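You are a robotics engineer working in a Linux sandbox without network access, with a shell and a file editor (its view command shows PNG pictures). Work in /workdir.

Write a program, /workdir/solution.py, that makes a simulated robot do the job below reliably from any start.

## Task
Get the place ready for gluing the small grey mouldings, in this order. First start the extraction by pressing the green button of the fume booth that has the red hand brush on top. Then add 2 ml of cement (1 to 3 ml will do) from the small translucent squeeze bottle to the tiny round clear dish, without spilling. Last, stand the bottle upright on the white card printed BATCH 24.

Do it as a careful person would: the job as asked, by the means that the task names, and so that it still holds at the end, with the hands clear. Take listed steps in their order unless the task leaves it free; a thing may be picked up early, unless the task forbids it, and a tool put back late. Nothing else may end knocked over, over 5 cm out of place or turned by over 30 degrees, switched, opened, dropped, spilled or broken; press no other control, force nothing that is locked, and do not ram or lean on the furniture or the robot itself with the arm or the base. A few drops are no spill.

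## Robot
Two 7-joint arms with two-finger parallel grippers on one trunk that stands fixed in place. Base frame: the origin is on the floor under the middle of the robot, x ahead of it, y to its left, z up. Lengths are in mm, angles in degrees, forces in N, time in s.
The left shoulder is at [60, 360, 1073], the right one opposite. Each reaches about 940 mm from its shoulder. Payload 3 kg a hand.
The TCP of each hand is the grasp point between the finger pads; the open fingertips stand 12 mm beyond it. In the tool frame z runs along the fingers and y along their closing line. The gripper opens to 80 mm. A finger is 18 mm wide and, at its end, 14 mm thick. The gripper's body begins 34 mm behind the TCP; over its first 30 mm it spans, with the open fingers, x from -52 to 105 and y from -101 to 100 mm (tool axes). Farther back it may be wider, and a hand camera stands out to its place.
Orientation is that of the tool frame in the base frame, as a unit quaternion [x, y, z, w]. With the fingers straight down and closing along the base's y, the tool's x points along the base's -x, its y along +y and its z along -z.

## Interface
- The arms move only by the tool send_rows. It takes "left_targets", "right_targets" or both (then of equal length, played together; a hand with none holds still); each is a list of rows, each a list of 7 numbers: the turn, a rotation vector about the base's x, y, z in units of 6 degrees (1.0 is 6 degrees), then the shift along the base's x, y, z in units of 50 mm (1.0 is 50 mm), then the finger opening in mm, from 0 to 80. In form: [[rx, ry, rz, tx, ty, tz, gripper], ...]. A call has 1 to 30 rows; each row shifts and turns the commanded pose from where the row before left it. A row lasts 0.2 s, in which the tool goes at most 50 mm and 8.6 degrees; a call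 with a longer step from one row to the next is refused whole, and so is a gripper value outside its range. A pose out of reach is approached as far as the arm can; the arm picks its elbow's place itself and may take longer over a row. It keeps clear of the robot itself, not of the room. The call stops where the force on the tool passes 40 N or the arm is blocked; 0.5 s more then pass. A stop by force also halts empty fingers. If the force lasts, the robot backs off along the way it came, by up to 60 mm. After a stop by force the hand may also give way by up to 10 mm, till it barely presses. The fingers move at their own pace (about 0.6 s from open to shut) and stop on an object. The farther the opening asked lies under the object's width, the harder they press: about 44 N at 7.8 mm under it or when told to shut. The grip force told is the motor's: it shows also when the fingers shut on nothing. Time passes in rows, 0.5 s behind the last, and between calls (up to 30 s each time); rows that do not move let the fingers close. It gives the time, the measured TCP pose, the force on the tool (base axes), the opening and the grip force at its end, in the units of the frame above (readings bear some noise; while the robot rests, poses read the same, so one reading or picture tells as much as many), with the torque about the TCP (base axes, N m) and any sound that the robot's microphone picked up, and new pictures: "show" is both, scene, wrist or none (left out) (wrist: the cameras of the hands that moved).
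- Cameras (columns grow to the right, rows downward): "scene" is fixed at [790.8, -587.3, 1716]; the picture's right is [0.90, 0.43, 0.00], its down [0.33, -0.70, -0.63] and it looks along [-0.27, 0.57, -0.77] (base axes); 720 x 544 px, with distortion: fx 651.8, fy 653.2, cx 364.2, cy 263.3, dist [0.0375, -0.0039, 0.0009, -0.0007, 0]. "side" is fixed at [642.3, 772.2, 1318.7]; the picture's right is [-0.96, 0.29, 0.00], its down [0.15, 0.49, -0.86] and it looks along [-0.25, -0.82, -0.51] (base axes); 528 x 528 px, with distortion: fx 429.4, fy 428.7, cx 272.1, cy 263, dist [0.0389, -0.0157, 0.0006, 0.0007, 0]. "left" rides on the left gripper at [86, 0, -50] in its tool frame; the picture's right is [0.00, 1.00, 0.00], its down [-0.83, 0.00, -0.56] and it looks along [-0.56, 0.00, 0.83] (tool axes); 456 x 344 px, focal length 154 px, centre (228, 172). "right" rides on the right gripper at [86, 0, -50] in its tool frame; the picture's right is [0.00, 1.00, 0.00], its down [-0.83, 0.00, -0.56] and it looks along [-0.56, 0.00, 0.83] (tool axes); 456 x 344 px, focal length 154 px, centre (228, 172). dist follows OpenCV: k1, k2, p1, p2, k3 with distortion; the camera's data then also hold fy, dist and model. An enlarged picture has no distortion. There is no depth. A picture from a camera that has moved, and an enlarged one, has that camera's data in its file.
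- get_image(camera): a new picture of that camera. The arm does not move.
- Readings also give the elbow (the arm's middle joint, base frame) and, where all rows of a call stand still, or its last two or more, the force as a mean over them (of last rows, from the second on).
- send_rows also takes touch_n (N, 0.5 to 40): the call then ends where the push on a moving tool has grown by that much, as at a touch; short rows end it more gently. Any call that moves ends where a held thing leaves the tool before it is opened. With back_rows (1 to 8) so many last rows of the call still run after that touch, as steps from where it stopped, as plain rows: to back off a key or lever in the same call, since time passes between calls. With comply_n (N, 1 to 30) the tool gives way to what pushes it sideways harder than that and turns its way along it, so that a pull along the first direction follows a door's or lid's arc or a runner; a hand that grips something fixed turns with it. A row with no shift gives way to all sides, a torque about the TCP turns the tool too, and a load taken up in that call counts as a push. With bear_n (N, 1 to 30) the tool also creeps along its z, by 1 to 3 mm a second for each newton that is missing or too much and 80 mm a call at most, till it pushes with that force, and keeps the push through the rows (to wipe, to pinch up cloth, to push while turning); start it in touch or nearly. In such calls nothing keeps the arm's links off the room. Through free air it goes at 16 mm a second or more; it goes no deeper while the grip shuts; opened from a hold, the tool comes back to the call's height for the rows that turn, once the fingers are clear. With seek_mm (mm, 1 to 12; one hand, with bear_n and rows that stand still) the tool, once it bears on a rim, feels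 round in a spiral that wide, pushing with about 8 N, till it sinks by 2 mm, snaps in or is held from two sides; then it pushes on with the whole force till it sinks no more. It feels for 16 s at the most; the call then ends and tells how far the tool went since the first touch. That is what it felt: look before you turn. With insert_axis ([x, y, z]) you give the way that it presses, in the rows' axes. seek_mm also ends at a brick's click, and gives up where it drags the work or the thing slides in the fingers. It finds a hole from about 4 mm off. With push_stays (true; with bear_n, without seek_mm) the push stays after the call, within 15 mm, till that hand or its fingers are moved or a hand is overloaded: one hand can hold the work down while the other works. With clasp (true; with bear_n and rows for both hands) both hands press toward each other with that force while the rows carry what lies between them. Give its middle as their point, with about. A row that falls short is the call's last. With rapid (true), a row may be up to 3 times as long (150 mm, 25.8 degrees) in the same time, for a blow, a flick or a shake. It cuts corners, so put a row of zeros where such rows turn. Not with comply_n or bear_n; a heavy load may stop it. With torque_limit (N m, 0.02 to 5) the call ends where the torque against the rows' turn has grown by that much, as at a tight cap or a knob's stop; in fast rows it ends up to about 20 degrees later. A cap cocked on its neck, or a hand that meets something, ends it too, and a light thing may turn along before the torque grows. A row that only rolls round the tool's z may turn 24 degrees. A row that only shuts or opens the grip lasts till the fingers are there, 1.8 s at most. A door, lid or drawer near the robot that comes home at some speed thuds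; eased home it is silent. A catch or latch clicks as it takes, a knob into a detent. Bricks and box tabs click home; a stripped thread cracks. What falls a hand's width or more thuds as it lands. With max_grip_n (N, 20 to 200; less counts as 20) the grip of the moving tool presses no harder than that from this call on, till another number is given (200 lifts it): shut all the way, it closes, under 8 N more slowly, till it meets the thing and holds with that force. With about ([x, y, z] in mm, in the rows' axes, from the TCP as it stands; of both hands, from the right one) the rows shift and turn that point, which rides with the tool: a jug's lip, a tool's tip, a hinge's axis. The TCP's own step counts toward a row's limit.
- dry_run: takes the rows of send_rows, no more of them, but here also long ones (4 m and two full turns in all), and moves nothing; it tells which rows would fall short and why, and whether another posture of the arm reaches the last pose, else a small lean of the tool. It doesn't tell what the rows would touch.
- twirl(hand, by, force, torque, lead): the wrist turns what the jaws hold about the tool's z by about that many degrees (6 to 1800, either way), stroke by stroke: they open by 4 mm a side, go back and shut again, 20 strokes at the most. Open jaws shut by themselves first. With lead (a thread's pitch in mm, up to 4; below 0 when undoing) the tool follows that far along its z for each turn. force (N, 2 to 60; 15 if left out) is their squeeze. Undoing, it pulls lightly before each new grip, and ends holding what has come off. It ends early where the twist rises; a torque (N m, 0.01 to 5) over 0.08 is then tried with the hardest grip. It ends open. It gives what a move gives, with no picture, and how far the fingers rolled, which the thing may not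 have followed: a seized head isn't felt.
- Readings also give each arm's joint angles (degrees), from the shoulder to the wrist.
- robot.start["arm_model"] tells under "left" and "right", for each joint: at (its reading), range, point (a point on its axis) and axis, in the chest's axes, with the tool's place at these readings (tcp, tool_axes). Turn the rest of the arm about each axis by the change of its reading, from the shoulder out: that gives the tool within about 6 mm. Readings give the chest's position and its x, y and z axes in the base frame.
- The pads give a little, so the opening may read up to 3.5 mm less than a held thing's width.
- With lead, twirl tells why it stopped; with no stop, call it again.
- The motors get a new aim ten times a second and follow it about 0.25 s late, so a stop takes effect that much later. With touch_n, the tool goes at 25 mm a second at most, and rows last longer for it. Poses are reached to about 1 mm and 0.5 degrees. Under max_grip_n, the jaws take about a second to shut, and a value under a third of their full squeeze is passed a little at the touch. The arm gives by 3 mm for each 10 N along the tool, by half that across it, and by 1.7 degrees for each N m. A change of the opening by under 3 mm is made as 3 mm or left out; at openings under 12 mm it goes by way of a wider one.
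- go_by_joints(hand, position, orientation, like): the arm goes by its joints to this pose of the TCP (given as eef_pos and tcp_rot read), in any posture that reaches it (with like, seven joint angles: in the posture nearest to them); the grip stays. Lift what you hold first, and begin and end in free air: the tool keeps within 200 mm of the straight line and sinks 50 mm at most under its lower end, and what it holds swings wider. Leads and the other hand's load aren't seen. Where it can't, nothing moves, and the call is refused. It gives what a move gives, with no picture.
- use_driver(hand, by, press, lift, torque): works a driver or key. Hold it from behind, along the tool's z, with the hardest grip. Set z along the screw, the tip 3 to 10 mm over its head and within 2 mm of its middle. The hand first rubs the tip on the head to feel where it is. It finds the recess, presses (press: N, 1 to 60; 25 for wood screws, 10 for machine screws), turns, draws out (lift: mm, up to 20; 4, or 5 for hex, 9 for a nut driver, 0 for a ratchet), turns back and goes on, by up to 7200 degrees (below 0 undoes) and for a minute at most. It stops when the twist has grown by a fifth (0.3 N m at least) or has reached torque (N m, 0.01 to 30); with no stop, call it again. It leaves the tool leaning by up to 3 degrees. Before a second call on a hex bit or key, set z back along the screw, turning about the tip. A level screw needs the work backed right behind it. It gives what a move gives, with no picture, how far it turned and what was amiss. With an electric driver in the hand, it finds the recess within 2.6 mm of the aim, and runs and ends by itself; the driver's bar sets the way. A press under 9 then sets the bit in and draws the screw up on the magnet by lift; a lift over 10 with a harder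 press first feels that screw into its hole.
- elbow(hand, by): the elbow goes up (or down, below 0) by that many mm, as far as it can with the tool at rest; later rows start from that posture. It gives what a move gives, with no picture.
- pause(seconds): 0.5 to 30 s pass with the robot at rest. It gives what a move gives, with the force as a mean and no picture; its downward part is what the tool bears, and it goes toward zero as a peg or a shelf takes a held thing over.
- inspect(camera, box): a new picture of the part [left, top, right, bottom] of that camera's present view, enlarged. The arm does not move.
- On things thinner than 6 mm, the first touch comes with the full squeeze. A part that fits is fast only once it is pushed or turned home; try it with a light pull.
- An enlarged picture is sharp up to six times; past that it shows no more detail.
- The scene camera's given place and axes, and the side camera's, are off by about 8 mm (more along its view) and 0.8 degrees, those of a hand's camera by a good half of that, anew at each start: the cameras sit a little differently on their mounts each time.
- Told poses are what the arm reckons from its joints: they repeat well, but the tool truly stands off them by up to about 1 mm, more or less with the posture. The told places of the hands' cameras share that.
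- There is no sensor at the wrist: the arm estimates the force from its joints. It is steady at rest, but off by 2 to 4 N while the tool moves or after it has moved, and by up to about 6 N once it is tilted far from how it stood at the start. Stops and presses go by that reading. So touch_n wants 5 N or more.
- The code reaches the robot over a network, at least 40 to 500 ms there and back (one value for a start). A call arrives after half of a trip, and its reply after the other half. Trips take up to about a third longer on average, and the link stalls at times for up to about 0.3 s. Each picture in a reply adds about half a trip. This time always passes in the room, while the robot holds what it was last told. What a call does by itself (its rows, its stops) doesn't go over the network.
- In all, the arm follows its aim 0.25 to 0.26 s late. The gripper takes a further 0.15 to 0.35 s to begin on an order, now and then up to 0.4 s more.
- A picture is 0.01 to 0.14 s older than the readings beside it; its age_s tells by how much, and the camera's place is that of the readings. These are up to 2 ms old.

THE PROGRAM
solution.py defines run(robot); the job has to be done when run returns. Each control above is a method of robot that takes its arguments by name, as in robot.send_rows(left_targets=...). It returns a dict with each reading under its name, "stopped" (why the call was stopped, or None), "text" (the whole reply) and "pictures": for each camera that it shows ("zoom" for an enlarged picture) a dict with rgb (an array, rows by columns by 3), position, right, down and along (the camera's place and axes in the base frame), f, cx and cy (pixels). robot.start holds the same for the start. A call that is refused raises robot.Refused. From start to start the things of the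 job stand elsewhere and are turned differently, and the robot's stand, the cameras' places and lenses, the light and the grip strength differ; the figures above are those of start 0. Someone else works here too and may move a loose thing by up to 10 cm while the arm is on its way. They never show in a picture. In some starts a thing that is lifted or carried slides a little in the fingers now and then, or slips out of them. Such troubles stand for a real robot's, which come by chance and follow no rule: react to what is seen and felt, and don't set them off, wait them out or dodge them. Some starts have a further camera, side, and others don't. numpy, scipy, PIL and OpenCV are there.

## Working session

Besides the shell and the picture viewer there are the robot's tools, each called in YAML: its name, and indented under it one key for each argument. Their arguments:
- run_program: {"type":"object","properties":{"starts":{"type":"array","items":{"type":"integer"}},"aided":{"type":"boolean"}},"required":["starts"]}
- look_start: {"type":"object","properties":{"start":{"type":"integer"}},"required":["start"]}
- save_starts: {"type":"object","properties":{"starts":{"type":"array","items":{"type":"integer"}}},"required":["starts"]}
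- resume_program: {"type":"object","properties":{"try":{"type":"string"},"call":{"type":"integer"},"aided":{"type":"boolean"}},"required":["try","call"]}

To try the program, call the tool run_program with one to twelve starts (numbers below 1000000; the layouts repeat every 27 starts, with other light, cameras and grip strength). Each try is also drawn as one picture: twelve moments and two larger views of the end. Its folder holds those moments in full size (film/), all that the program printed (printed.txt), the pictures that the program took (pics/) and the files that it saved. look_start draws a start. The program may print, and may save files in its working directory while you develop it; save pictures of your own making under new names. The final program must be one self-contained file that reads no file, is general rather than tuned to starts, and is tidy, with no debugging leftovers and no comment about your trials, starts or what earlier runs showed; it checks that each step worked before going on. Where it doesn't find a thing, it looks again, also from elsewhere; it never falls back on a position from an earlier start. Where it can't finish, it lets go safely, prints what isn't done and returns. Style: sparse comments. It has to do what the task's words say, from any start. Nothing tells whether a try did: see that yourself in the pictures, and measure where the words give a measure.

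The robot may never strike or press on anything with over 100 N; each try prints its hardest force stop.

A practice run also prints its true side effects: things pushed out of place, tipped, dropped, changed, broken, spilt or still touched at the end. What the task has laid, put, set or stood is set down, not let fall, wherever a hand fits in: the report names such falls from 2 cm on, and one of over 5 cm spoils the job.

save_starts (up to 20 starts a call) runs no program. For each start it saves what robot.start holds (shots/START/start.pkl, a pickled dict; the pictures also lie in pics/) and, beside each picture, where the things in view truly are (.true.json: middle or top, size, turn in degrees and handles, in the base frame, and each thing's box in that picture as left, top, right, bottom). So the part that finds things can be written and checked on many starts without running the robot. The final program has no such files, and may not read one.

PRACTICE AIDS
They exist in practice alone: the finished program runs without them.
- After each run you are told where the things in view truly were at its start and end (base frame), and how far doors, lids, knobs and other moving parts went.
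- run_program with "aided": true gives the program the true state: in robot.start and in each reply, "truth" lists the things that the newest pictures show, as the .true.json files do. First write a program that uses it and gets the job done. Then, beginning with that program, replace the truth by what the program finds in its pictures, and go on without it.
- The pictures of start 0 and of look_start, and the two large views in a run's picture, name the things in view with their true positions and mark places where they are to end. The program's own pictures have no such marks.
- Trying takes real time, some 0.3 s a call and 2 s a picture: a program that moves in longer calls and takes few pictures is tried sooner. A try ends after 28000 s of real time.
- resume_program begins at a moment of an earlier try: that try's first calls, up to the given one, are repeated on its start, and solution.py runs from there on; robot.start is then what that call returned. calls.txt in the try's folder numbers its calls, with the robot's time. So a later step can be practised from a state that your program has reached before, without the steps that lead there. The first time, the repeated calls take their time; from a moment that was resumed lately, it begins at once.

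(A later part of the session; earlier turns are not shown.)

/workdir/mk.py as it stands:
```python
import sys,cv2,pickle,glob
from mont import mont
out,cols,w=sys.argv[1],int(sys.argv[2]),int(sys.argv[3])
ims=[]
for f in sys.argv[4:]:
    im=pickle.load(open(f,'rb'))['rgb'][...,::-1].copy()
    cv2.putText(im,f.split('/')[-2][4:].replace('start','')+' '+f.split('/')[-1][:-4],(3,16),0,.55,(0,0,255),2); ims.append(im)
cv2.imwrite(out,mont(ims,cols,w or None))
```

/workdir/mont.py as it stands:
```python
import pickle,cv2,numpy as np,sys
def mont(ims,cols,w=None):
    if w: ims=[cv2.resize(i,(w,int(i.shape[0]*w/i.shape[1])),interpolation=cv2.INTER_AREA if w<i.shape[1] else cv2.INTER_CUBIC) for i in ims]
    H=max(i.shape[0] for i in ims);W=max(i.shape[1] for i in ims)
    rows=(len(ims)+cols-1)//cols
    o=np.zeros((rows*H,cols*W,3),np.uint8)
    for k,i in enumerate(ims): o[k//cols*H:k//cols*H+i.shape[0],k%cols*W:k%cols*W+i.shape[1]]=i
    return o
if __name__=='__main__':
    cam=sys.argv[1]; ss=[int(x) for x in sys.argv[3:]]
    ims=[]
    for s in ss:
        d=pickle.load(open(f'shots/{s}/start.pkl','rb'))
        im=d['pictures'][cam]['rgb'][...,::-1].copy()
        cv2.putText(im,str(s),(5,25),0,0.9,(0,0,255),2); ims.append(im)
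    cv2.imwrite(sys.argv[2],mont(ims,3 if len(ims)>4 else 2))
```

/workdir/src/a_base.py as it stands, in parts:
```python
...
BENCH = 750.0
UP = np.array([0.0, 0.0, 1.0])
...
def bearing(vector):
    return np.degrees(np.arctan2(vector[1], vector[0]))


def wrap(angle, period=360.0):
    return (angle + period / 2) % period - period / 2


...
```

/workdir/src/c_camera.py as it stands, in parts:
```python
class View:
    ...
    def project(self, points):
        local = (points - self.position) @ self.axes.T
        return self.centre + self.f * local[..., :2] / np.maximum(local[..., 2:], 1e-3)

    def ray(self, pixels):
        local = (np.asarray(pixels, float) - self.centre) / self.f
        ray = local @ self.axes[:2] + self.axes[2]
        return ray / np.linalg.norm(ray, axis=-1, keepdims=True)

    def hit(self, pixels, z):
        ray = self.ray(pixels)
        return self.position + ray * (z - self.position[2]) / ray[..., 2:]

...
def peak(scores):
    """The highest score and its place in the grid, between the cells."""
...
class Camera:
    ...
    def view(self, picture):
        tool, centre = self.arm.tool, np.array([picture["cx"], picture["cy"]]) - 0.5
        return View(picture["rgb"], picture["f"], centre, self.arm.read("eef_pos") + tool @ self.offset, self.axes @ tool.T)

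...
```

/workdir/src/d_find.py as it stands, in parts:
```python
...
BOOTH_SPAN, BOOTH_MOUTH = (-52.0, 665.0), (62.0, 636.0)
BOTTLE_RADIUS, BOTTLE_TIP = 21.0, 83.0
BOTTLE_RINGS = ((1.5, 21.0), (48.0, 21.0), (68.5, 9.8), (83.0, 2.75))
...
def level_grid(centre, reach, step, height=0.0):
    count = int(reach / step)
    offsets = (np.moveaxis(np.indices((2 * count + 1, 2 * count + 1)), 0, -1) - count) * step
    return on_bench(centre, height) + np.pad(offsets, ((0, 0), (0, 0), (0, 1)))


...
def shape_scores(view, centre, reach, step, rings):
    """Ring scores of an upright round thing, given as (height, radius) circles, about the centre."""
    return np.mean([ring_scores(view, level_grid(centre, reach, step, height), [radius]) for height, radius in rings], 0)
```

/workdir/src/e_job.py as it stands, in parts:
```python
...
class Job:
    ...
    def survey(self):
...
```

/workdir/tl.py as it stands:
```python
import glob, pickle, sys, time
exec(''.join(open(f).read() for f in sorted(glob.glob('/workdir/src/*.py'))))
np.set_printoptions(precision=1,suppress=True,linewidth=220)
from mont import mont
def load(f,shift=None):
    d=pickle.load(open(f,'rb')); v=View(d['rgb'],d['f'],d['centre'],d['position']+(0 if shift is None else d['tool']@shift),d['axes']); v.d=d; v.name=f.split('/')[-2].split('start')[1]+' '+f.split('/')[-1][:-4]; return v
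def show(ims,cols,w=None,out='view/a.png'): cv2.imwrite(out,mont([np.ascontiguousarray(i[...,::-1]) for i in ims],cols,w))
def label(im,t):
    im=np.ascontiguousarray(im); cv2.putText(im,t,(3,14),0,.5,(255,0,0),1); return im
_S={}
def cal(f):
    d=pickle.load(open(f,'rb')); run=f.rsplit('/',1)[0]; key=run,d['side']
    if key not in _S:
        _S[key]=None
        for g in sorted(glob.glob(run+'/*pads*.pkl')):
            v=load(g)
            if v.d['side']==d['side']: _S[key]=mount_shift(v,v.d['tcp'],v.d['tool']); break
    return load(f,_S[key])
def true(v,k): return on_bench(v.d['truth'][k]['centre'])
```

View /workdir/view/a.png

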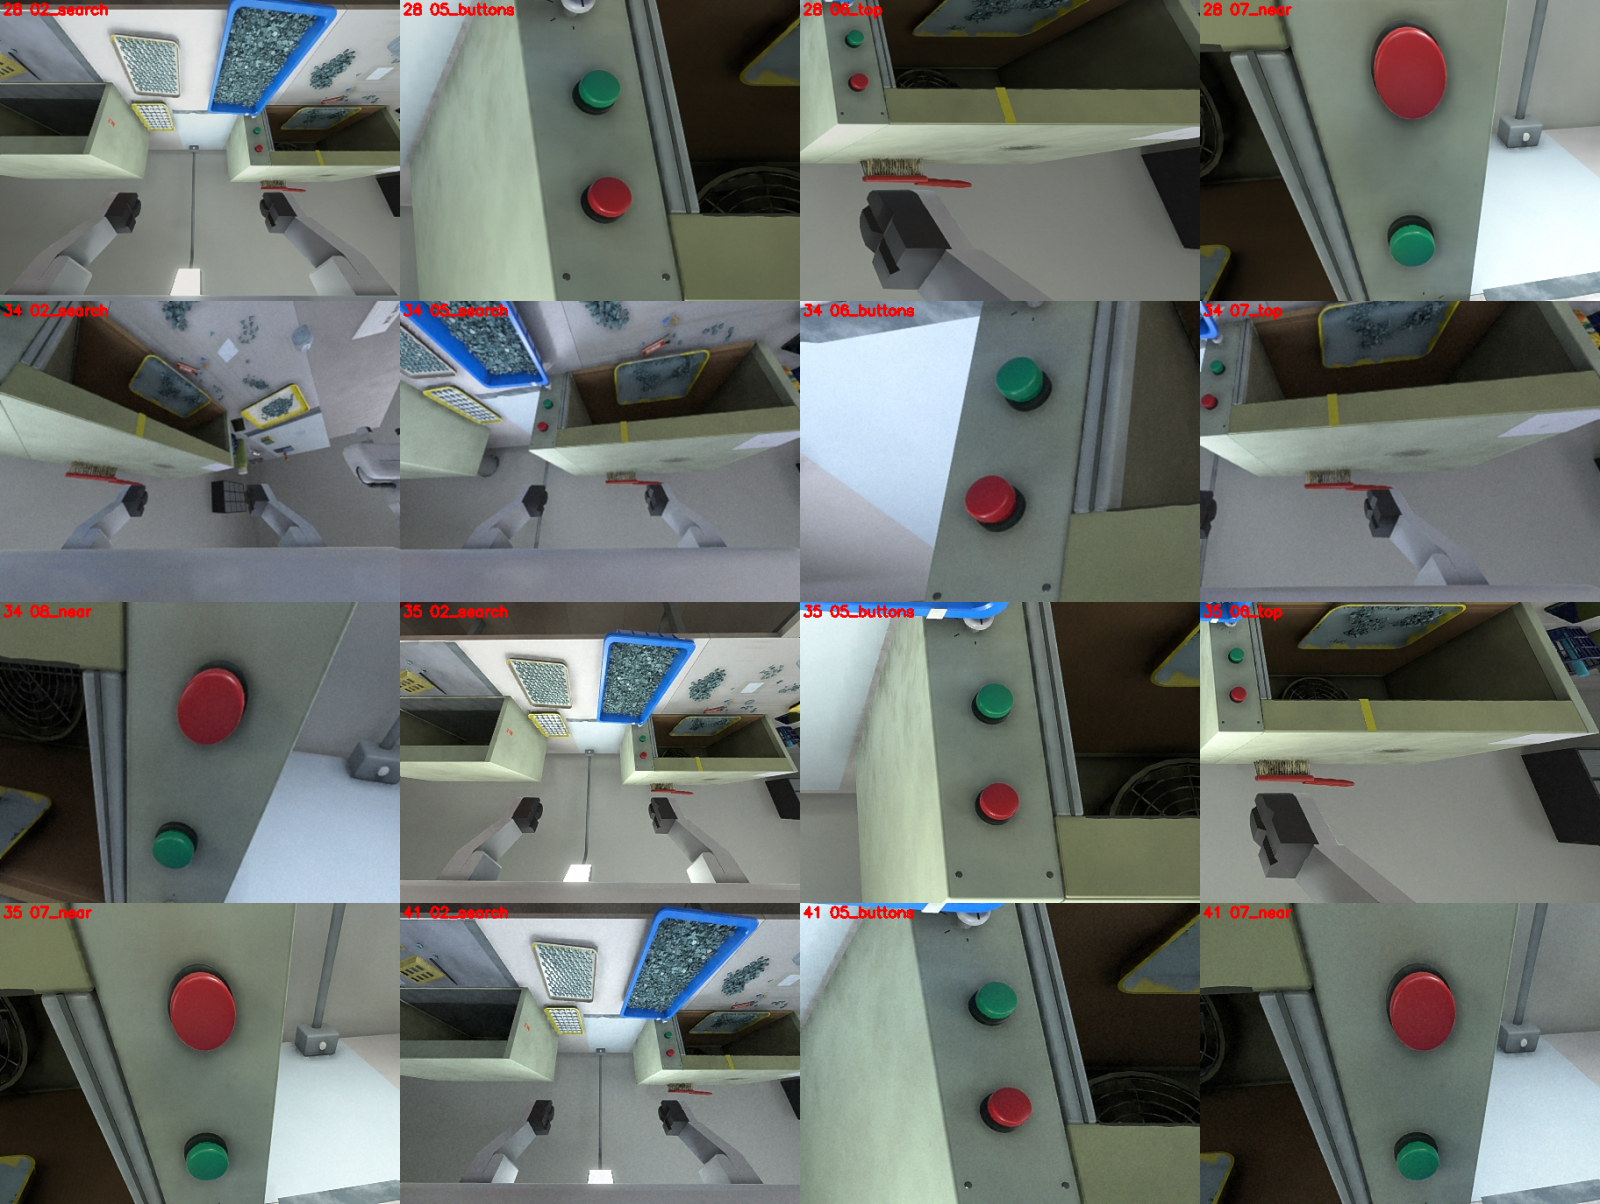

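```bash
cd /workdir && cat tab.py; python tab.py | head -30; python -c "import cv2;print(cv2.__version__, hasattr(cv2,'createLineSegmentDetector'))"
```

```text
import json,pickle,glob,sys
for s in range(40):
    d=pickle.load(open(f'shots/{s}/start.pkl','rb'))
    T={}
    for f in glob.glob(f'shots/{s}/pics/*.true.json'):
        for t in json.load(open(f))['things']:
            T.setdefault(t['name'],t)
    o=f'{s:2d} '
    for n,t in T.items():
        if n in('cone peg','plain-headed moulding') or 'beige' in n: continue
        o+=f"{n.replace('green start button of the','GB').replace('squeeze bottle of plastic cement','bot').replace('clear cement dish','dish').replace('batch card','card').replace(' fume booth','')}={[int(x) for x in t['centre']]}{t.get('yaw','') if 'card' in n else ''}{t.get('axis','')} "
    print(o, 'L',d['left_eef_pos'],'R',d['right_eef_pos'],list(d['pictures']),d['pictures']['scene']['position'])
 0 GB left=[844, -213, 898][1.0, 0.0, 0.0] bot=[516, 381, 791] dish=[544, 109, 753] card=[329, 236, 751]-166.0  L [453.8, 288.4, 1127.3] R [395.1, -613.1, 1033.8] ['scene', 'right', 'left', 'side'] [ 790.8 -587.3 1716. ]
 1 GB left=[844, -213, 898][1.0, 0.0, 0.0] bot=[570, 122, 791] dish=[685, 395, 753] card=[362, 191, 751]153.0 red stop button of the left=[844, -219, 985][1.0, 0.0, 0.0] big blue parts bin=[639, -307, 790] fan speed knob of the left=[841, -219, 820][1.0, 0.0, 0.0]  L [489.2, 289.1, 1087.3] R [595.3, -211.1, 1089.2] ['scene', 'right', 'left', 'side'] [  -2.2  670.4 1460.5]
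 2 GB left=[844, -213, 898][1.0, 0.0, 0.0] bot=[562, 254, 791] dish=[473, 316, 753] card=[364, 299, 751]97.0 red stop button of the left=[844, -219, 985][1.0, 0.0, 0.0] big blue parts bin=[639, -307, 790] black-headed moulding=[654, -55, 754] fan speed knob of the left=[841, -219, 820][1.0, 0.0, 0.0]  L [531.6, 277.9, 1058.7] R [615.7, -165.8, 1041.3] ['scene', 'right', 'left', 'side'] [ 666.2  691.9 1539.3]
 3 GB left=[894, -213, 898][1.0, 0.0, 0.0] bot=[632, 341, 791] dish=[745, 388, 753] card=[408, 274, 751]162.0 red stop button of the left=[894, -219, 985][1.0, 0.0, 0.0] big blue parts bin=[689, -307, 790] fan speed knob of the left=[891, -219, 820][1.0, 0.0, 0.0] black-headed moulding=[704, -55, 754]  L [558.2, 417.1, 1092.9] R [667.0, -199.2, 1033.3] ['scene', 'right', 'left', 'side'] [   9.8  665.2 1401.8]
 4 GB left=[844, -163, 898][1.0, 0.0, 0.0] bot=[523, 483, 791] dish=[522, 130, 753] card=[468, 240, 751]-62.0 red stop button of the left=[844, -169, 985][1.0, 0.0, 0.0] fan speed knob of the left=[841, -169, 820][1.0, 0.0, 0.0] big blue parts bin=[639, -257, 790] black-headed moulding=[654, -5, 754]  L [462.4, 281.1, 1122.8] R [638.6, -96.1, 1134.6] ['scene', 'right', 'left', 'side'] [ 251.  -563.  1397.2]
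 5 GB left=[844, -213, 898][1.0, 0.0, 0.0] bot=[568, 270, 791] dish=[638, 97, 753] card=[450, 183, 751]156.0 red stop button of the left=[844, -219, 985][1.0, 0.0, 0.0] sheet of paper with paint spots=[908, 405, 1060] big blue parts bin=[639, -307, 790] small moulding=[661, 351, 752]  L [564.9, 320.2, 1133.2] R [539.0, -165.6, 1134.2] ['scene', 'right', 'left', 'side'] [ 824.  -385.3 1628.2]
 6 GB left=[894, -363, 898][1.0, 0.0, 0.0] bot=[597, 59, 791] dish=[785, 255, 753] card=[363, 234, 751]28.0 sheet of paper with paint spots=[958, 255, 1060] square yellow-rimmed tray=[726, 463, 760]  L [618.2, 268.5, 1111.6] R [351.5, -661.9, 1092.2] ['scene', 'right', 'left', 'side'] [ 637.5 -818.1 1727.6]
 7 GB left=[411, -783, 898][0.71, -0.71, 0.0] bot=[536, -177, 791] dish=[388, -242, 753] card=[482, 11, 751]17.0 red stop button of the left=[407, -787, 985][0.71, -0.71, 0.0] black-headed moulding=[425, -548, 754]  L [476.7, -91.5, 1095.9] R [441.6, -520.0, 1108.1] ['scene', 'right', 'left', 'side'] [  -7.5 -819.9 1624.9]
 8 GB left=[894, -263, 898][1.0, 0.0, 0.0] bot=[609, 203, 791] dish=[810, 221, 753] card=[415, 310, 751]154.0  L [527.6, 240.0, 1096.2] R [383.5, -627.6, 1137.9] ['scene', 'right', 'left', 'side'] [ 608.8 -811.6 1687.2]
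 9 GB left=[794, -163, 898][1.0, 0.0, 0.0] bot=[461, 362, 791] dish=[420, 270, 753] card=[310, 366, 751]4.0 red stop button of the left=[794, -169, 985][1.0, 0.0, 0.0] small moulding=[611, 401, 752] sheet of paper with paint spots=[858, 455, 1060] big blue parts bin=[589, -257, 790] fan speed knob of the left=[791, -169, 820][1.0, 0.0, 0.0]  L [479.7, 420.8, 1092.5] R [579.5, -88.6, 1136.3] ['scene', 'right', 'left', 'side'] [ 334.9 -582.2 1514. ]
10 GB left=[894, -163, 898][1.0, 0.0, 0.0] bot=[622, 393, 791] dish=[784, 321, 753] card=[528, 222, 751]-87.0  L [468.0, 369.8, 1137.7] R [411.3, -590.0, 1082.0] ['scene', 'right', 'left', 'side'] [ 625.2 -674.7 1744.9]
11 GB left=[794, -163, 898][1.0, 0.0, 0.0] bot=[548, 447, 791] dish=[561, 377, 753] card=[331, 387, 751]129.0 red stop button of the left=[794, -169, 985][1.0, 0.0, 0.0] fan speed knob of the left=[791, -169, 820][1.0, 0.0, 0.0] black-headed moulding=[604, -5, 754] big blue parts bin=[589, -257, 790] square yellow-rimmed tray=[626, 663, 760]  L [453.2, 464.2, 1034.0] R [610.2, -71.8, 1120.7] ['scene', 'right', 'left', 'side'] [ 215.8 -954.4 1533.6]
12 GB left=[894, -213, 898][1.0, 0.0, 0.0] bot=[593, 116, 791] dish=[677, 122, 753] card=[468, 440, 751]100.0 small moulding=[724, 333, 752]  L [593.9, 341.5, 1049.3] R [570.1, -250.0, 1121.0] ['scene', 'right', 'left', 'side'] [ 897.8  748.5 1545.2]
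13 GB left=[844, -263, 898][1.0, 0.0, 0.0] bot=[596, 289, 791] dish=[507, 90, 753] card=[387, 335, 751]67.0 sheet of paper with paint spots=[908, 355, 1060]  L [589.1, 304.5, 1120.8] R [384.6, -626.4, 1063.9] ['scene', 'right', 'left', 'side'] [ 993.  -778.3 1528.6]
14 GB left=[844, -163, 898][1.0, 0.0, 0.0] bot=[585, 164, 791] dish=[649, 461, 753] card=[388, 247, 751]77.0 red stop button of the left=[844, -169, 985][1.0, 0.0, 0.0] big blue parts bin=[639, -257, 790] black-headed moulding=[654, -5, 754] fan speed knob of the left=[841, -169, 820][1.0, 0.0, 0.0]  L [454.4, 312.6, 1128.5] R [587.9, -126.1, 1113.5] ['scene', 'right', 'left', 'side'] [ 503.7  701.9 1648.9]
15 GB left=[844, -263, 898][1.0, 0.0, 0.0] bot=[520, 344, 791] dish=[732, 264, 753] card=[391, 217, 751]-21.0 sheet of paper with paint spots=[908, 355, 1060] small moulding=[661, 301, 752]  L [578.6, 286.8, 1104.3] R [392.9, -616.0, 1074.8] ['scene', 'right', 'left', 'side'] [ 774.5 -802.2 1564. ]
16 GB left=[844, -213, 898][1.0, 0.0, 0.0] bot=[603, 337, 791] dish=[761, 370, 753] card=[447, 321, 751]-57.0 red stop button of the left=[844, -219, 985][1.0, 0.0, 0.0] fan speed knob of the left=[841, -219, 820][1.0, 0.0, 0.0] big blue parts bin=[639, -307, 790] black-headed moulding=[654, -55, 754]  L [501.2, 391.2, 1076.0] R [647.5, -144.8, 1083.8] ['scene', 'right', 'left', 'side'] [ 366.1 -614.2 1487.7]
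17 GB left=[844, -213, 898][1.0, 0.0, 0.0] bot=[521, 411, 791] dish=[543, 294, 753] card=[513, 189, 751]80.0  L [560.6, 281.1, 1029.7] R [406.6, -597.1, 1056.1] ['scene', 'right', 'left', 'side'] [ 695.6 -862.3 1537.4]
18 GB left=[844, -263, 898][1.0, 0.0, 0.0] bot=[555, 85, 791] dish=[589, 212, 753] card=[321, 189, 751]64.0 red stop button of the left=[844, -269, 985][1.0, 0.0, 0.0] sheet of paper with paint spots=[908, 355, 1060] big blue parts bin=[639, -357, 790]  L [605.1, 212.2, 1112.7] R [638.6, -226.8, 1126.9] ['scene', 'right', 'left', 'side'] [ 289.1 -623.9 1591.1]
19 GB left=[894, -213, 898][1.0, 0.0, 0.0] bot=[615, 403, 791] dish=[784, 274, 753] card=[458, 172, 751]-73.0 red stop button of the left=[894, -219, 985][1.0, 0.0, 0.0] big blue parts bin=[689, -307, 790] fan speed knob of the left=[891, -219, 820][1.0, 0.0, 0.0] black-headed moulding=[704, -55, 754]  L [431.4, 305.4, 1036.1] R [624.3, -247.8, 1075.1] ['scene', 'right', 'left', 'side'] [ 568.5 1004.6 1797.6]
20 GB left=[844, -213, 898][1.0, 0.0, 0.0] bot=[527, 436, 791] dish=[713, 93, 753] card=[300, 258, 751]168.0 red stop button of the left=[844, -219, 985][1.0, 0.0, 0.0] fan speed knob of the left=[841, -219, 820][1.0, 0.0, 0.0] black-headed moulding=[654, -55, 754] big blue parts bin=[639, -307, 790]  L [517.8, 314.6, 1094.0] R [669.9, -138.7, 1055.9] ['scene', 'right', 'left', 'side'] [ 835.6  712.1 1568. ]
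21 GB left=[844, -213, 898][1.0, 0.0, 0.0] bot=[570, 308, 791] dish=[533, 406, 753] card=[308, 385, 751]-85.0 red stop button of the left=[844, -219, 985][1.0, 0.0, 0.0] sheet of paper with paint spots=[908, 405, 1060] black-headed moulding=[654, -55, 754] fan speed knob of the left=[841, -219, 820][1.0, 0.0, 0.0]  L [543.7, 393.1, 1068.4] R [637.0, -117.3, 1126.5] ['scene', 'right', 'left', 'side'] [ 401.1 -653.4 1515.3]
22 GB left=[844, -213, 898][1.0, 0.0, 0.0] bot=[597, 381, 791] dish=[704, 92, 753] card=[325, 336, 751]35.0  L [475.8, 323.1, 1102.3] R [399.8, -607.2, 1096.2] ['scene', 'right', 'left', 'side'] [ 810.6 -742.2 1656.7]
23 GB left=[894, -213, 898][1.0, 0.0, 0.0] bot=[550, 242, 791] dish=[753, 345, 753] card=[492, 436, 751]-118.0 black-headed moulding=[668, 33, 754]  L [486.5, 273.4, 1063.4] R [411.8, -589.0, 1070.4] ['scene', 'right', 'left', 'side'] [ 789.1  673.2 1675.9]
24 GB left=[894, -163, 898][1.0, 0.0, 0.0] bot=[665, 434, 791] dish=[771, 317, 753] card=[445, 314, 751]82.0 red stop button of the left=[894, -169, 985][1.0, 0.0, 0.0]  L [477.3, 296.6, 1066.7] R [578.0, -87.3, 1133.2] ['scene', 'right', 'left', 'side'] [ 558.8  870.5 1418.7]
25 GB left=[844, -263, 898][1.0, 0.0, 0.0] bot=[552, 236, 791] dish=[734, 201, 753] card=[377, 284, 751]38.0 red stop button of the left=[844, -269, 985][1.0, 0.0, 0.0] big blue parts bin=[639, -357, 790] fan speed knob of the left=[841, -269, 820][1.0, 0.0, 0.0] small moulding=[674, 283, 752]  L [542.5, 308.0, 1033.3] R [624.9, -290.0, 1032.7] ['scene', 'right', 'left', 'side'] [ 629.3 1090.  1607.6]
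26 GB left=[894, -263, 898][1.0, 0.0, 0.0] bot=[653, 319, 791] dish=[605, 19, 753] card=[460, 386, 751]130.0 red stop button of the left=[894, -269, 985][1.0, 0.0, 0.0] big blue parts bin=[689, -357, 790] black-headed moulding=[704, -105, 754]  L [480.1, 258.2, 1066.5] R [625.1, -210.3, 1094.6] ['scene', 'right', 'left', 'side'] [ 665.9  626.4 1696.3]
27 GB left=[844, -213, 898][1.0, 0.0, 0.0] bot=[516, 381, 791] dish=[544, 109, 753] card=[329, 236, 751]-166.0 sheet of paper with paint spots=[908, 405, 1060]  L [582.1, 256.9, 1125.1] R [395.2, -613.4, 1028.6] ['scene', 'right', 'left', 'side'] [ 681.  -907.6 1432.6]
28 GB left=[844, -213, 898][1.0, 0.0, 0.0] bot=[570, 122, 791] dish=[685, 395, 753] card=[362, 191, 751]154.0 red stop button of the left=[844, -219, 985][1.0, 0.0, 0.0]  L [539.9, 286.4, 1069.8] R [573.1, -156.0, 1093.4] ['scene', 'right', 'left', 'side'] [ 749.   766.6 1495.7]
29 GB left=[844, -213, 898][1.0, 0.0, 0.0] bot=[562, 254, 791] dish=[473, 316, 753] card=[364, 299, 751]97.0  L [452.6, 295.2, 1104.2] R [406.8, -596.8, 1119.3] ['scene', 'right', 'left', 'side'] [ 867.7  658.  1422.1]
4.12.0 True
```

```bash
cd /workdir && cat >> src/d_find.py <<'EOF'


def tints(colours):
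    """Masks of the strongly red, green, blue and yellow parts."""
    hue, strength, value = np.moveaxis(cv2.cvtColor(colours.astype(np.float32), cv2.COLOR_RGB2HSV), -1, 0)
    ranges = {"red": (0, 20, 0.5), "green": (150, 26, 0.45), "blue": (218, 20, 0.55), "yellow": (54, 14, 0.55)}
    return {name: (np.abs(wrap(hue - middle)) < width) & (strength > least) & (value > 30)
            for name, (middle, width, least) in ranges.items()}


def blobs(mask):
    _, _, stats, centres = cv2.connectedComponentsWithStats(mask.astype(np.uint8))
    return list(zip(centres[1:], stats[1:, cv2.CC_STAT_AREA]))


def find_buttons(view):
    """The green buttons that have a red one above them."""
    masks, found = tints(view.rgb), []
    for pixel, area in blobs(masks["green"]):
        point = view.hit(pixel, BENCH + BUTTON_HEIGHT)
        depth = (point - view.position) @ view.axes[2]
        if depth < 50 or not 0.3 < area * (depth / view.f / BUTTON_RADIUS) ** 2 / np.pi < 2.5:
            continue
        above = view.project(point + STOP_ABOVE * UP)
        if any(np.linalg.norm(red - above) < 25 * view.f / depth and 0.4 < size / area < 8
               for red, size in blobs(masks["red"])):
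            found.append(point)
    return found


def room_heading(view, near):
    """Of the four ways in which the furniture's level edges run, the one nearest a heading."""
    grey = cv2.cvtColor(view.rgb, cv2.COLOR_RGB2GRAY)
    ends = view.ray(cv2.createLineSegmentDetector().detect(grey)[0].reshape(-1, 2, 2))
    normals = np.cross(ends[:, 0], ends[:, 1])
    headings = near + np.arange(-45, 45, 0.1)
    off = wrap(headings[:, None] - bearing(normals.T), 90)
    return headings[np.argmax(np.exp(-0.5 * off ** 2) @ (normals[:, :2] ** 2).sum(1))]
EOF
sed -i 's/^BOTTLE_RADIUS, BOTTLE_TIP/BUTTON_HEIGHT, BUTTON_RADIUS, STOP_ABOVE = 148.0, 14.0, 87.0\nBOTTLE_RADIUS, BOTTLE_TIP/' src/d_find.py
cat > t_but.py <<'EOF'
from tl import *
for r in sorted(glob.glob('runs/01[78]_start*')):
    o=r[9:].ljust(8)
    for f in sorted(glob.glob(r+'/*search.pkl')+glob.glob(r+'/*buttons.pkl')+glob.glob(r+'/*near.pkl')):
        v=cal(f); g=v.d['truth']['green start button of the left']; u=np.array(g['axis']); c=np.array(g['handles'][0]); R=np.array([u,np.cross(UP,u)])
        o+=f[-10:-4]+str([np.round(R@(p-c),1).tolist() for p in find_buttons(v)])+f' {room_heading(v,bearing(c))-bearing(u):.1f} | '
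    print(o)
EOF
python t_but.py
```

```text
start0  search[[14.1, 1.7]] 0.1 | search[[1.5, -10.8]] -1.0 | uttons[[9.6, 3.0]] 29.0 | 7_near[[6.9, 0.8]] 19.5 | 
start28 search[[23.0, 8.5]] 0.1 | search[[3.1, -8.5]] -0.5 | uttons[[15.1, 5.4]] 29.3 | 7_near[[7.0, -1.3]] 18.4 | 
start34 search[] -0.1 | search[] -1.1 | search[[12.2, -2.3]] 0.2 | uttons[[9.2, -2.0]] -28.8 | 8_near[[6.8, -0.3]] 20.6 | 
start35 search[[16.5, 6.3]] 0.4 | search[[26.8, -15.2]] 0.3 | uttons[[10.8, 8.5]] 23.3 | 7_near[[5.9, -0.8]] 13.4 | 
start38 search[[12.9, 1.2]] -0.0 | search[[-4.4, 13.7]] 2.5 | uttons[[8.6, 0.9]] -54.4 | 7_near[[7.2, 0.4]] 13.2 | 
start41 search[[14.6, 2.8]] -0.1 | search[[9.1, -7.6]] -0.3 | uttons[[8.6, 3.2]] 32.7 | 7_near[[8.2, -0.4]] 17.8 | 
start43 search[[21.2, 3.0]] -0.3 | search[[8.9, -11.0]] -0.4 | uttons[[14.6, -0.4]] 28.1 | 7_near[[6.7, 0.6]] 20.1 | 
```

```bash
cd /workdir && python mk.py view/a.png 2 800 runs/018_start28/*survey* runs/018_start34/*survey* runs/018_start41/*survey*
```

```text
(no output)
```

View /workdir/view/a.png

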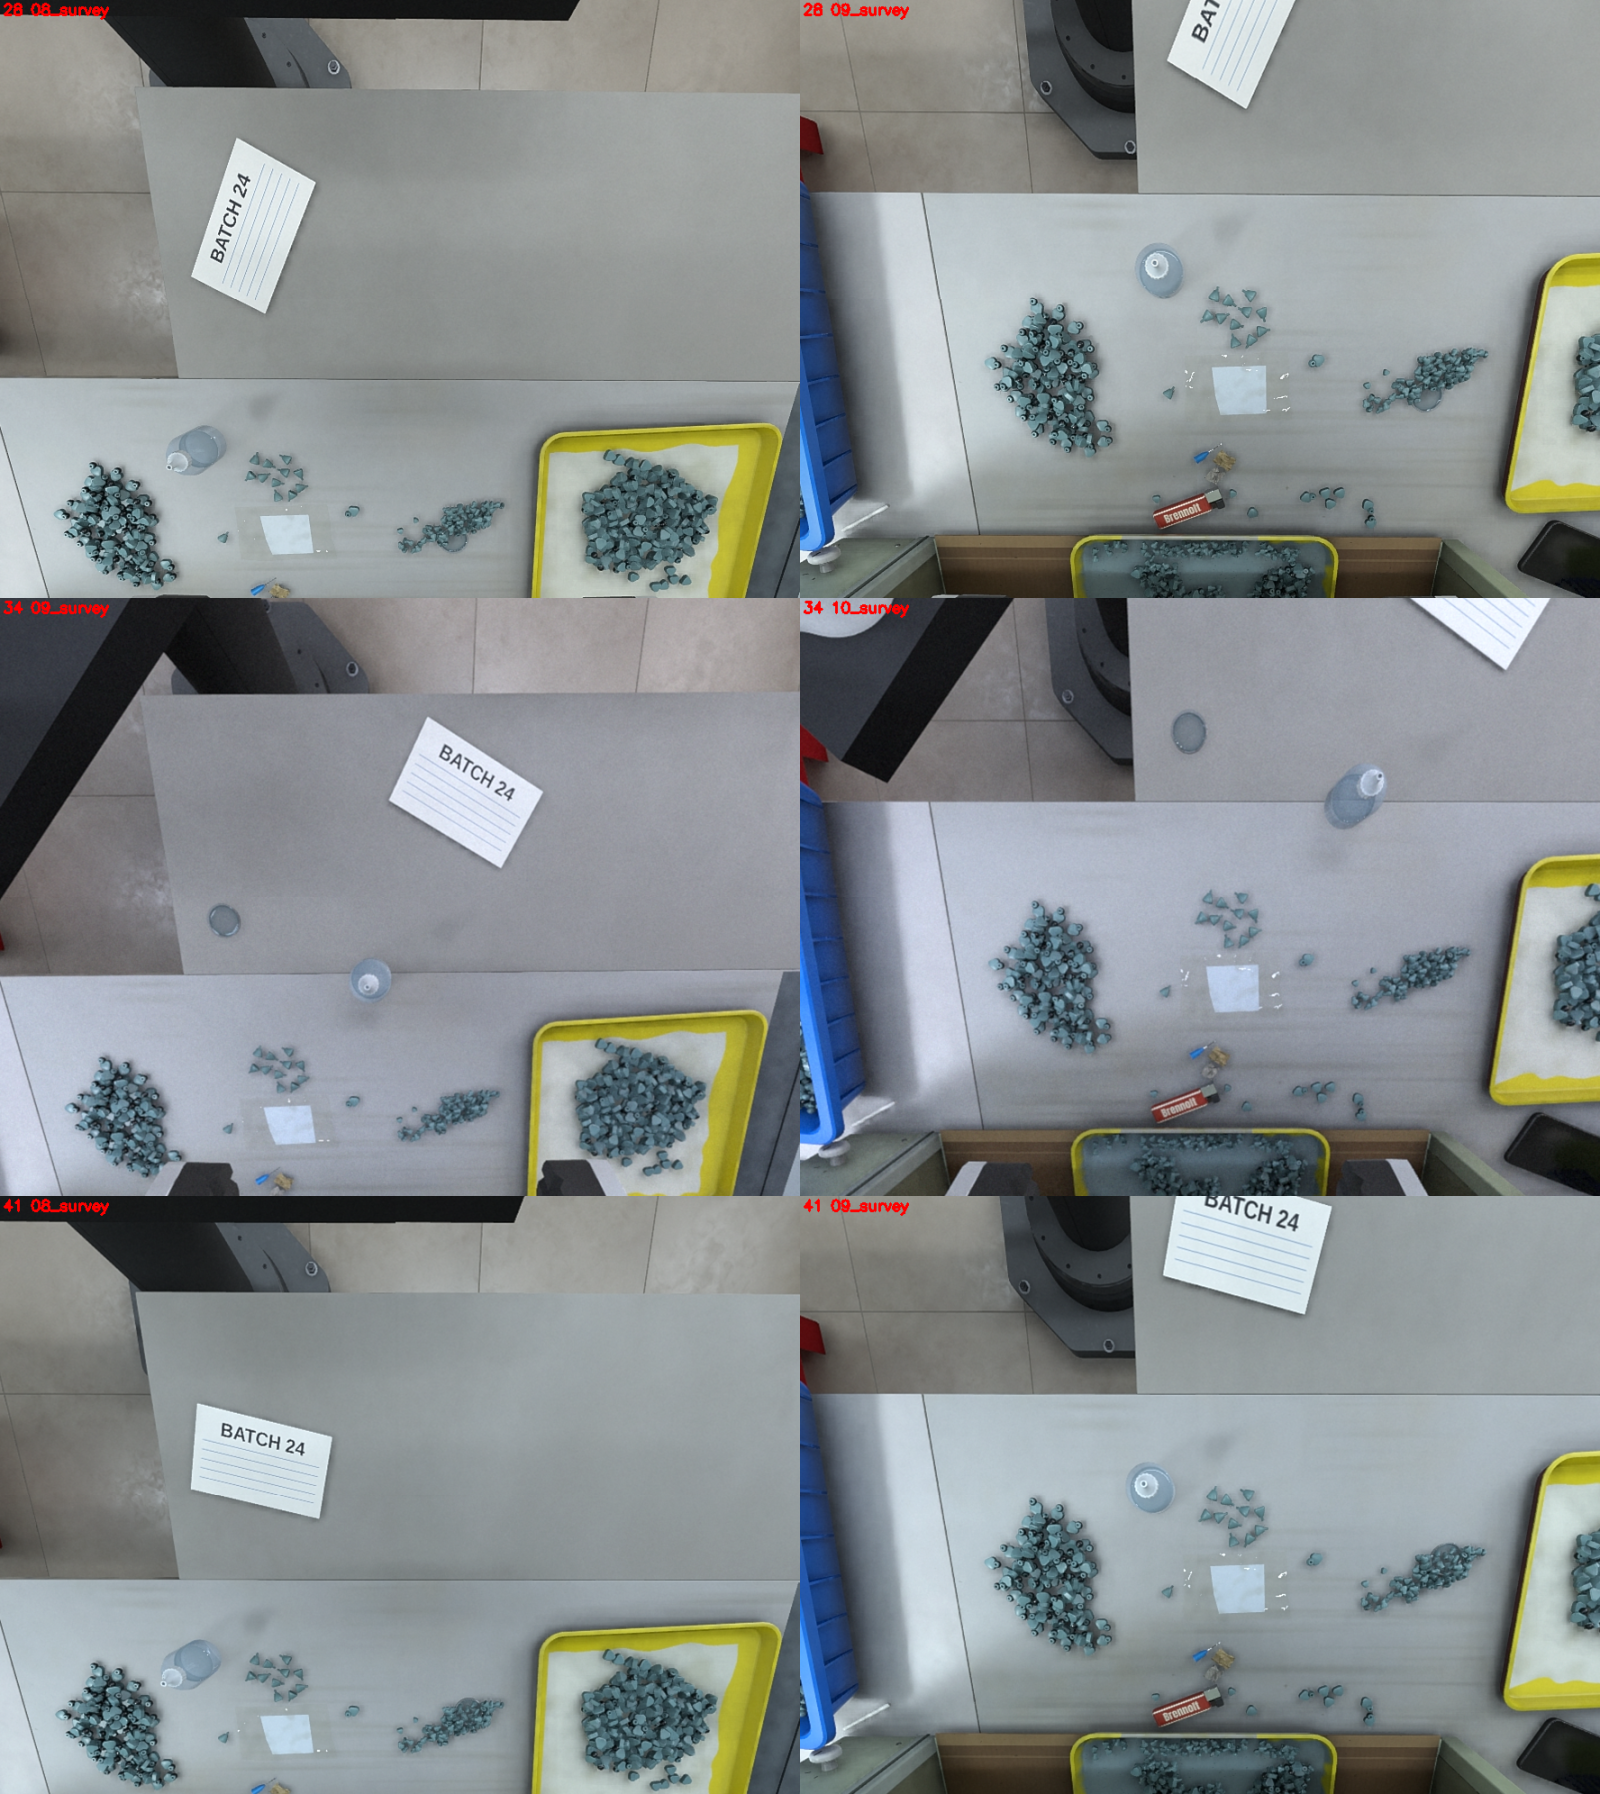

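```bash
cd /workdir && python mk.py view/a.png 4 400 runs/018_start{28,34,41,43}/*_bottle.pkl runs/018_start{28,34,41,43}/*holdopen* runs/018_start{28,34,41,43}/*holdlifted* runs/018_start{28,34,41,38}/*holdhalf*  runs/018_start{28,34,41,38}/*holdset*
```

```text
(no output)
```

View /workdir/view/a.png

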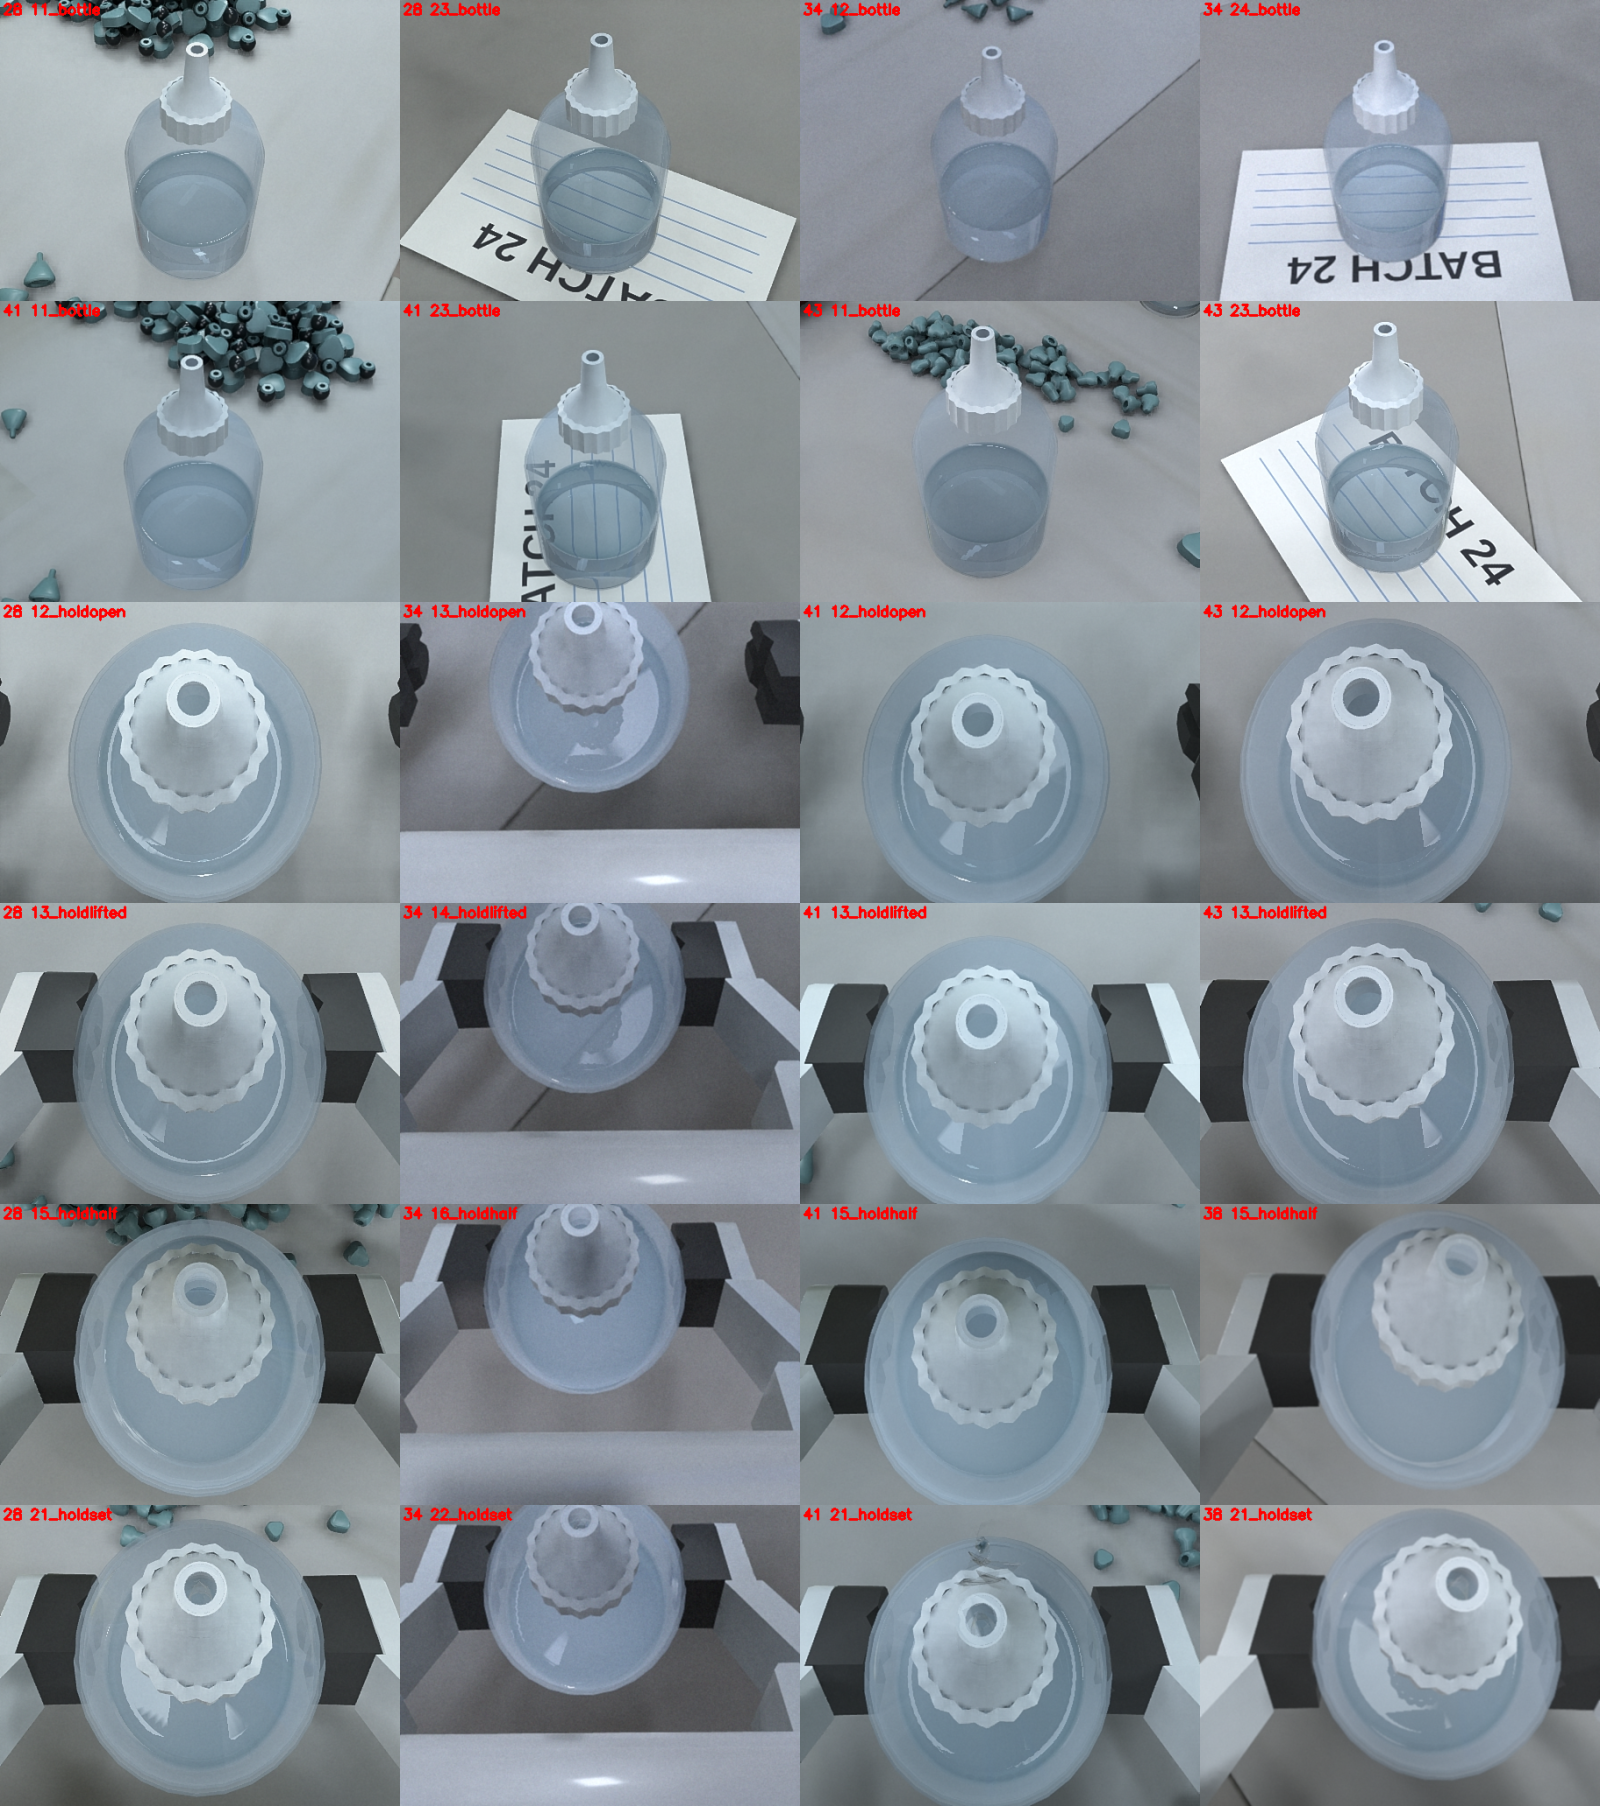

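```bash
cd /workdir && cat > t_bot.py <<'EOF'
from tl import *
def ev(v,c,reach,step,rings,excl=8):
    S=shape_scores(v,c,reach,step,rings); P=level_grid(c,reach,step); t=true(v,'bottle'); d=np.linalg.norm(P-t,axis=-1)
    sc,cell=peak(np.where(d<excl,S,-1)); e=P[0,0,:2]+cell*step-t[:2]
    F=np.where((d>excl*1.5),S,-1)
    return f'{sc:.2f}/{F.max():.2f} {e}'
R=eval(sys.argv[1])
for r in sorted(glob.glob('runs/01[78]_start*')):
    o=r[9:].ljust(8)
    for f in sorted(glob.glob(r+'/*survey.pkl')):
        v=cal(f); g=v.d['truth']['green start button of the left']; u=np.array(g['axis']); c=np.array(g['handles'][0])-300*u+450*np.cross(UP,u)
        o+=ev(v,c,330,1,R).ljust(26)
    for f in sorted(glob.glob(r+'/*_bottle.pkl')):
        v=cal(f); o+=ev(v,true(v,'bottle'),60,.4,R,4).ljust(26)
    print(o)
EOF
python t_bot.py "((1.5,21),(48,21),(68.5,9.8),(83,2.75))"; echo; python t_bot.py "((1.5,21),(48,21),(62,9.8),(68.5,9.8),(83,2.2))"; echo;  python t_bot.py "((1.5,21),(16,20.3),(48,21),(62,9.8),(68.5,9.8))"
```

```text
start0  0.39/0.21 [-0.2 -2.2]     0.42/0.23 [ 0.2 -1.8]     0.39/0.18 [ 0.1 -0.5]     0.37/0.11 [-0.5  1.1]     
start28 0.39/0.20 [-1.9 -2.2]     0.54/0.20 [-0.8 -0.7]     0.37/0.17 [0.2 0.7]       0.36/0.10 [0.3 2.3]       
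start34 0.39/0.21 [-0.5 -1. ]     0.38/0.20 [-0.7  0.7]     0.35/0.10 [-0.5  1.4]     0.33/0.09 [ 0.2 -0.8]     
start35 0.46/0.17 [1.5 1. ]       0.44/0.19 [ 0.3 -0.3]     0.38/0.14 [ 0.5 -0.2]     0.40/0.12 [ 0.5 -1.3]     
start38 0.36/0.20 [-1.2  0.7]     0.41/0.21 [0.1 1.7]       0.42/0.12 [-0.6 -1.5]     0.42/0.12 [0.6 2.5]       
start41 0.40/0.18 [-0.7 -1.3]     0.53/0.19 [ 0.1 -0.7]     0.37/0.14 [-0.4  0.7]     0.36/0.11 [0.6 2.4]       
start43 0.38/0.19 [-0.7 -0.9]     0.44/0.23 [-0.7  0.7]     0.33/0.16 [0.3 1.3]       0.33/0.13 [-0.2  3.4]     

start0  0.46/0.22 [-0.1 -2.1]     0.39/0.22 [ 0.1 -1.6]     0.30/0.14 [ 0.2 -0.6]     0.30/0.14 [-0.5  1. ]     
start28 0.34/0.15 [-1.8 -2.3]     0.63/0.16 [-1.  -0.9]     0.33/0.12 [0.1 0.8]       0.30/0.13 [0.3 2.3]       
start34 0.44/0.18 [-0.3 -1. ]     0.37/0.25 [-0.7  0.8]     0.29/0.09 [-0.6  1.5]     0.27/0.13 [ 0.2 -0.5]     
start35 0.48/0.18 [1.6 0.9]       0.50/0.23 [ 0.3 -0.1]     0.33/0.13 [ 0.5 -0. ]     0.33/0.13 [ 0.5 -1.2]     
start38 0.38/0.29 [-0.5  1. ]     0.38/0.23 [-0.1  2.7]     0.36/0.10 [-0.7 -1.6]     0.35/0.14 [0.6 2.4]       
start41 0.36/0.17 [-0.7 -1.4]     0.62/0.21 [-0.1 -0.9]     0.34/0.11 [-0.4  0.7]     0.30/0.13 [0.6 2.3]       
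start43 0.43/0.17 [-0.4 -0.8]     0.47/0.23 [-0.8  1. ]     0.30/0.14 [0.2 1.3]       0.27/0.14 [-0.2  3.4]     

start0  0.52/0.22 [-0.3 -2. ]     0.36/0.22 [ 0.1 -1.6]     0.21/0.22 [ 1.5 -1.2]     0.23/0.23 [-0.5 -0.9]     
start28 0.33/0.14 [-1.9 -2.4]     0.71/0.14 [-1. -1.]       0.22/0.21 [-0.5  1.9]     0.24/0.23 [0.2 0.5]       
start34 0.53/0.17 [-0.2 -0.6]     0.39/0.24 [-0.7  1.5]     0.18/0.10 [-0.6  2.9]     0.24/0.22 [-0.1  0.3]     
start35 0.48/0.16 [1.4 1.1]       0.54/0.23 [ 0.2 -0.2]     0.22/0.23 [ 0.4 -0.7]     0.27/0.23 [0. 0.]         
start38 0.43/0.30 [-0.9  1. ]     0.40/0.22 [-0.   2.2]     0.27/0.17 [-1.3 -1.9]     0.28/0.24 [0.3 0.9]       
start41 0.33/0.14 [-0.9 -1.3]     0.71/0.20 [-0. -1.]       0.23/0.20 [-1.2  1.6]     0.23/0.23 [0.1 0.9]       
start43 0.45/0.14 [-0.6 -0.9]     0.47/0.22 [-0.9  1. ]     0.20/0.22 [-0.5  0.5]     0.25/0.23 [-0.2  2.1]     
```

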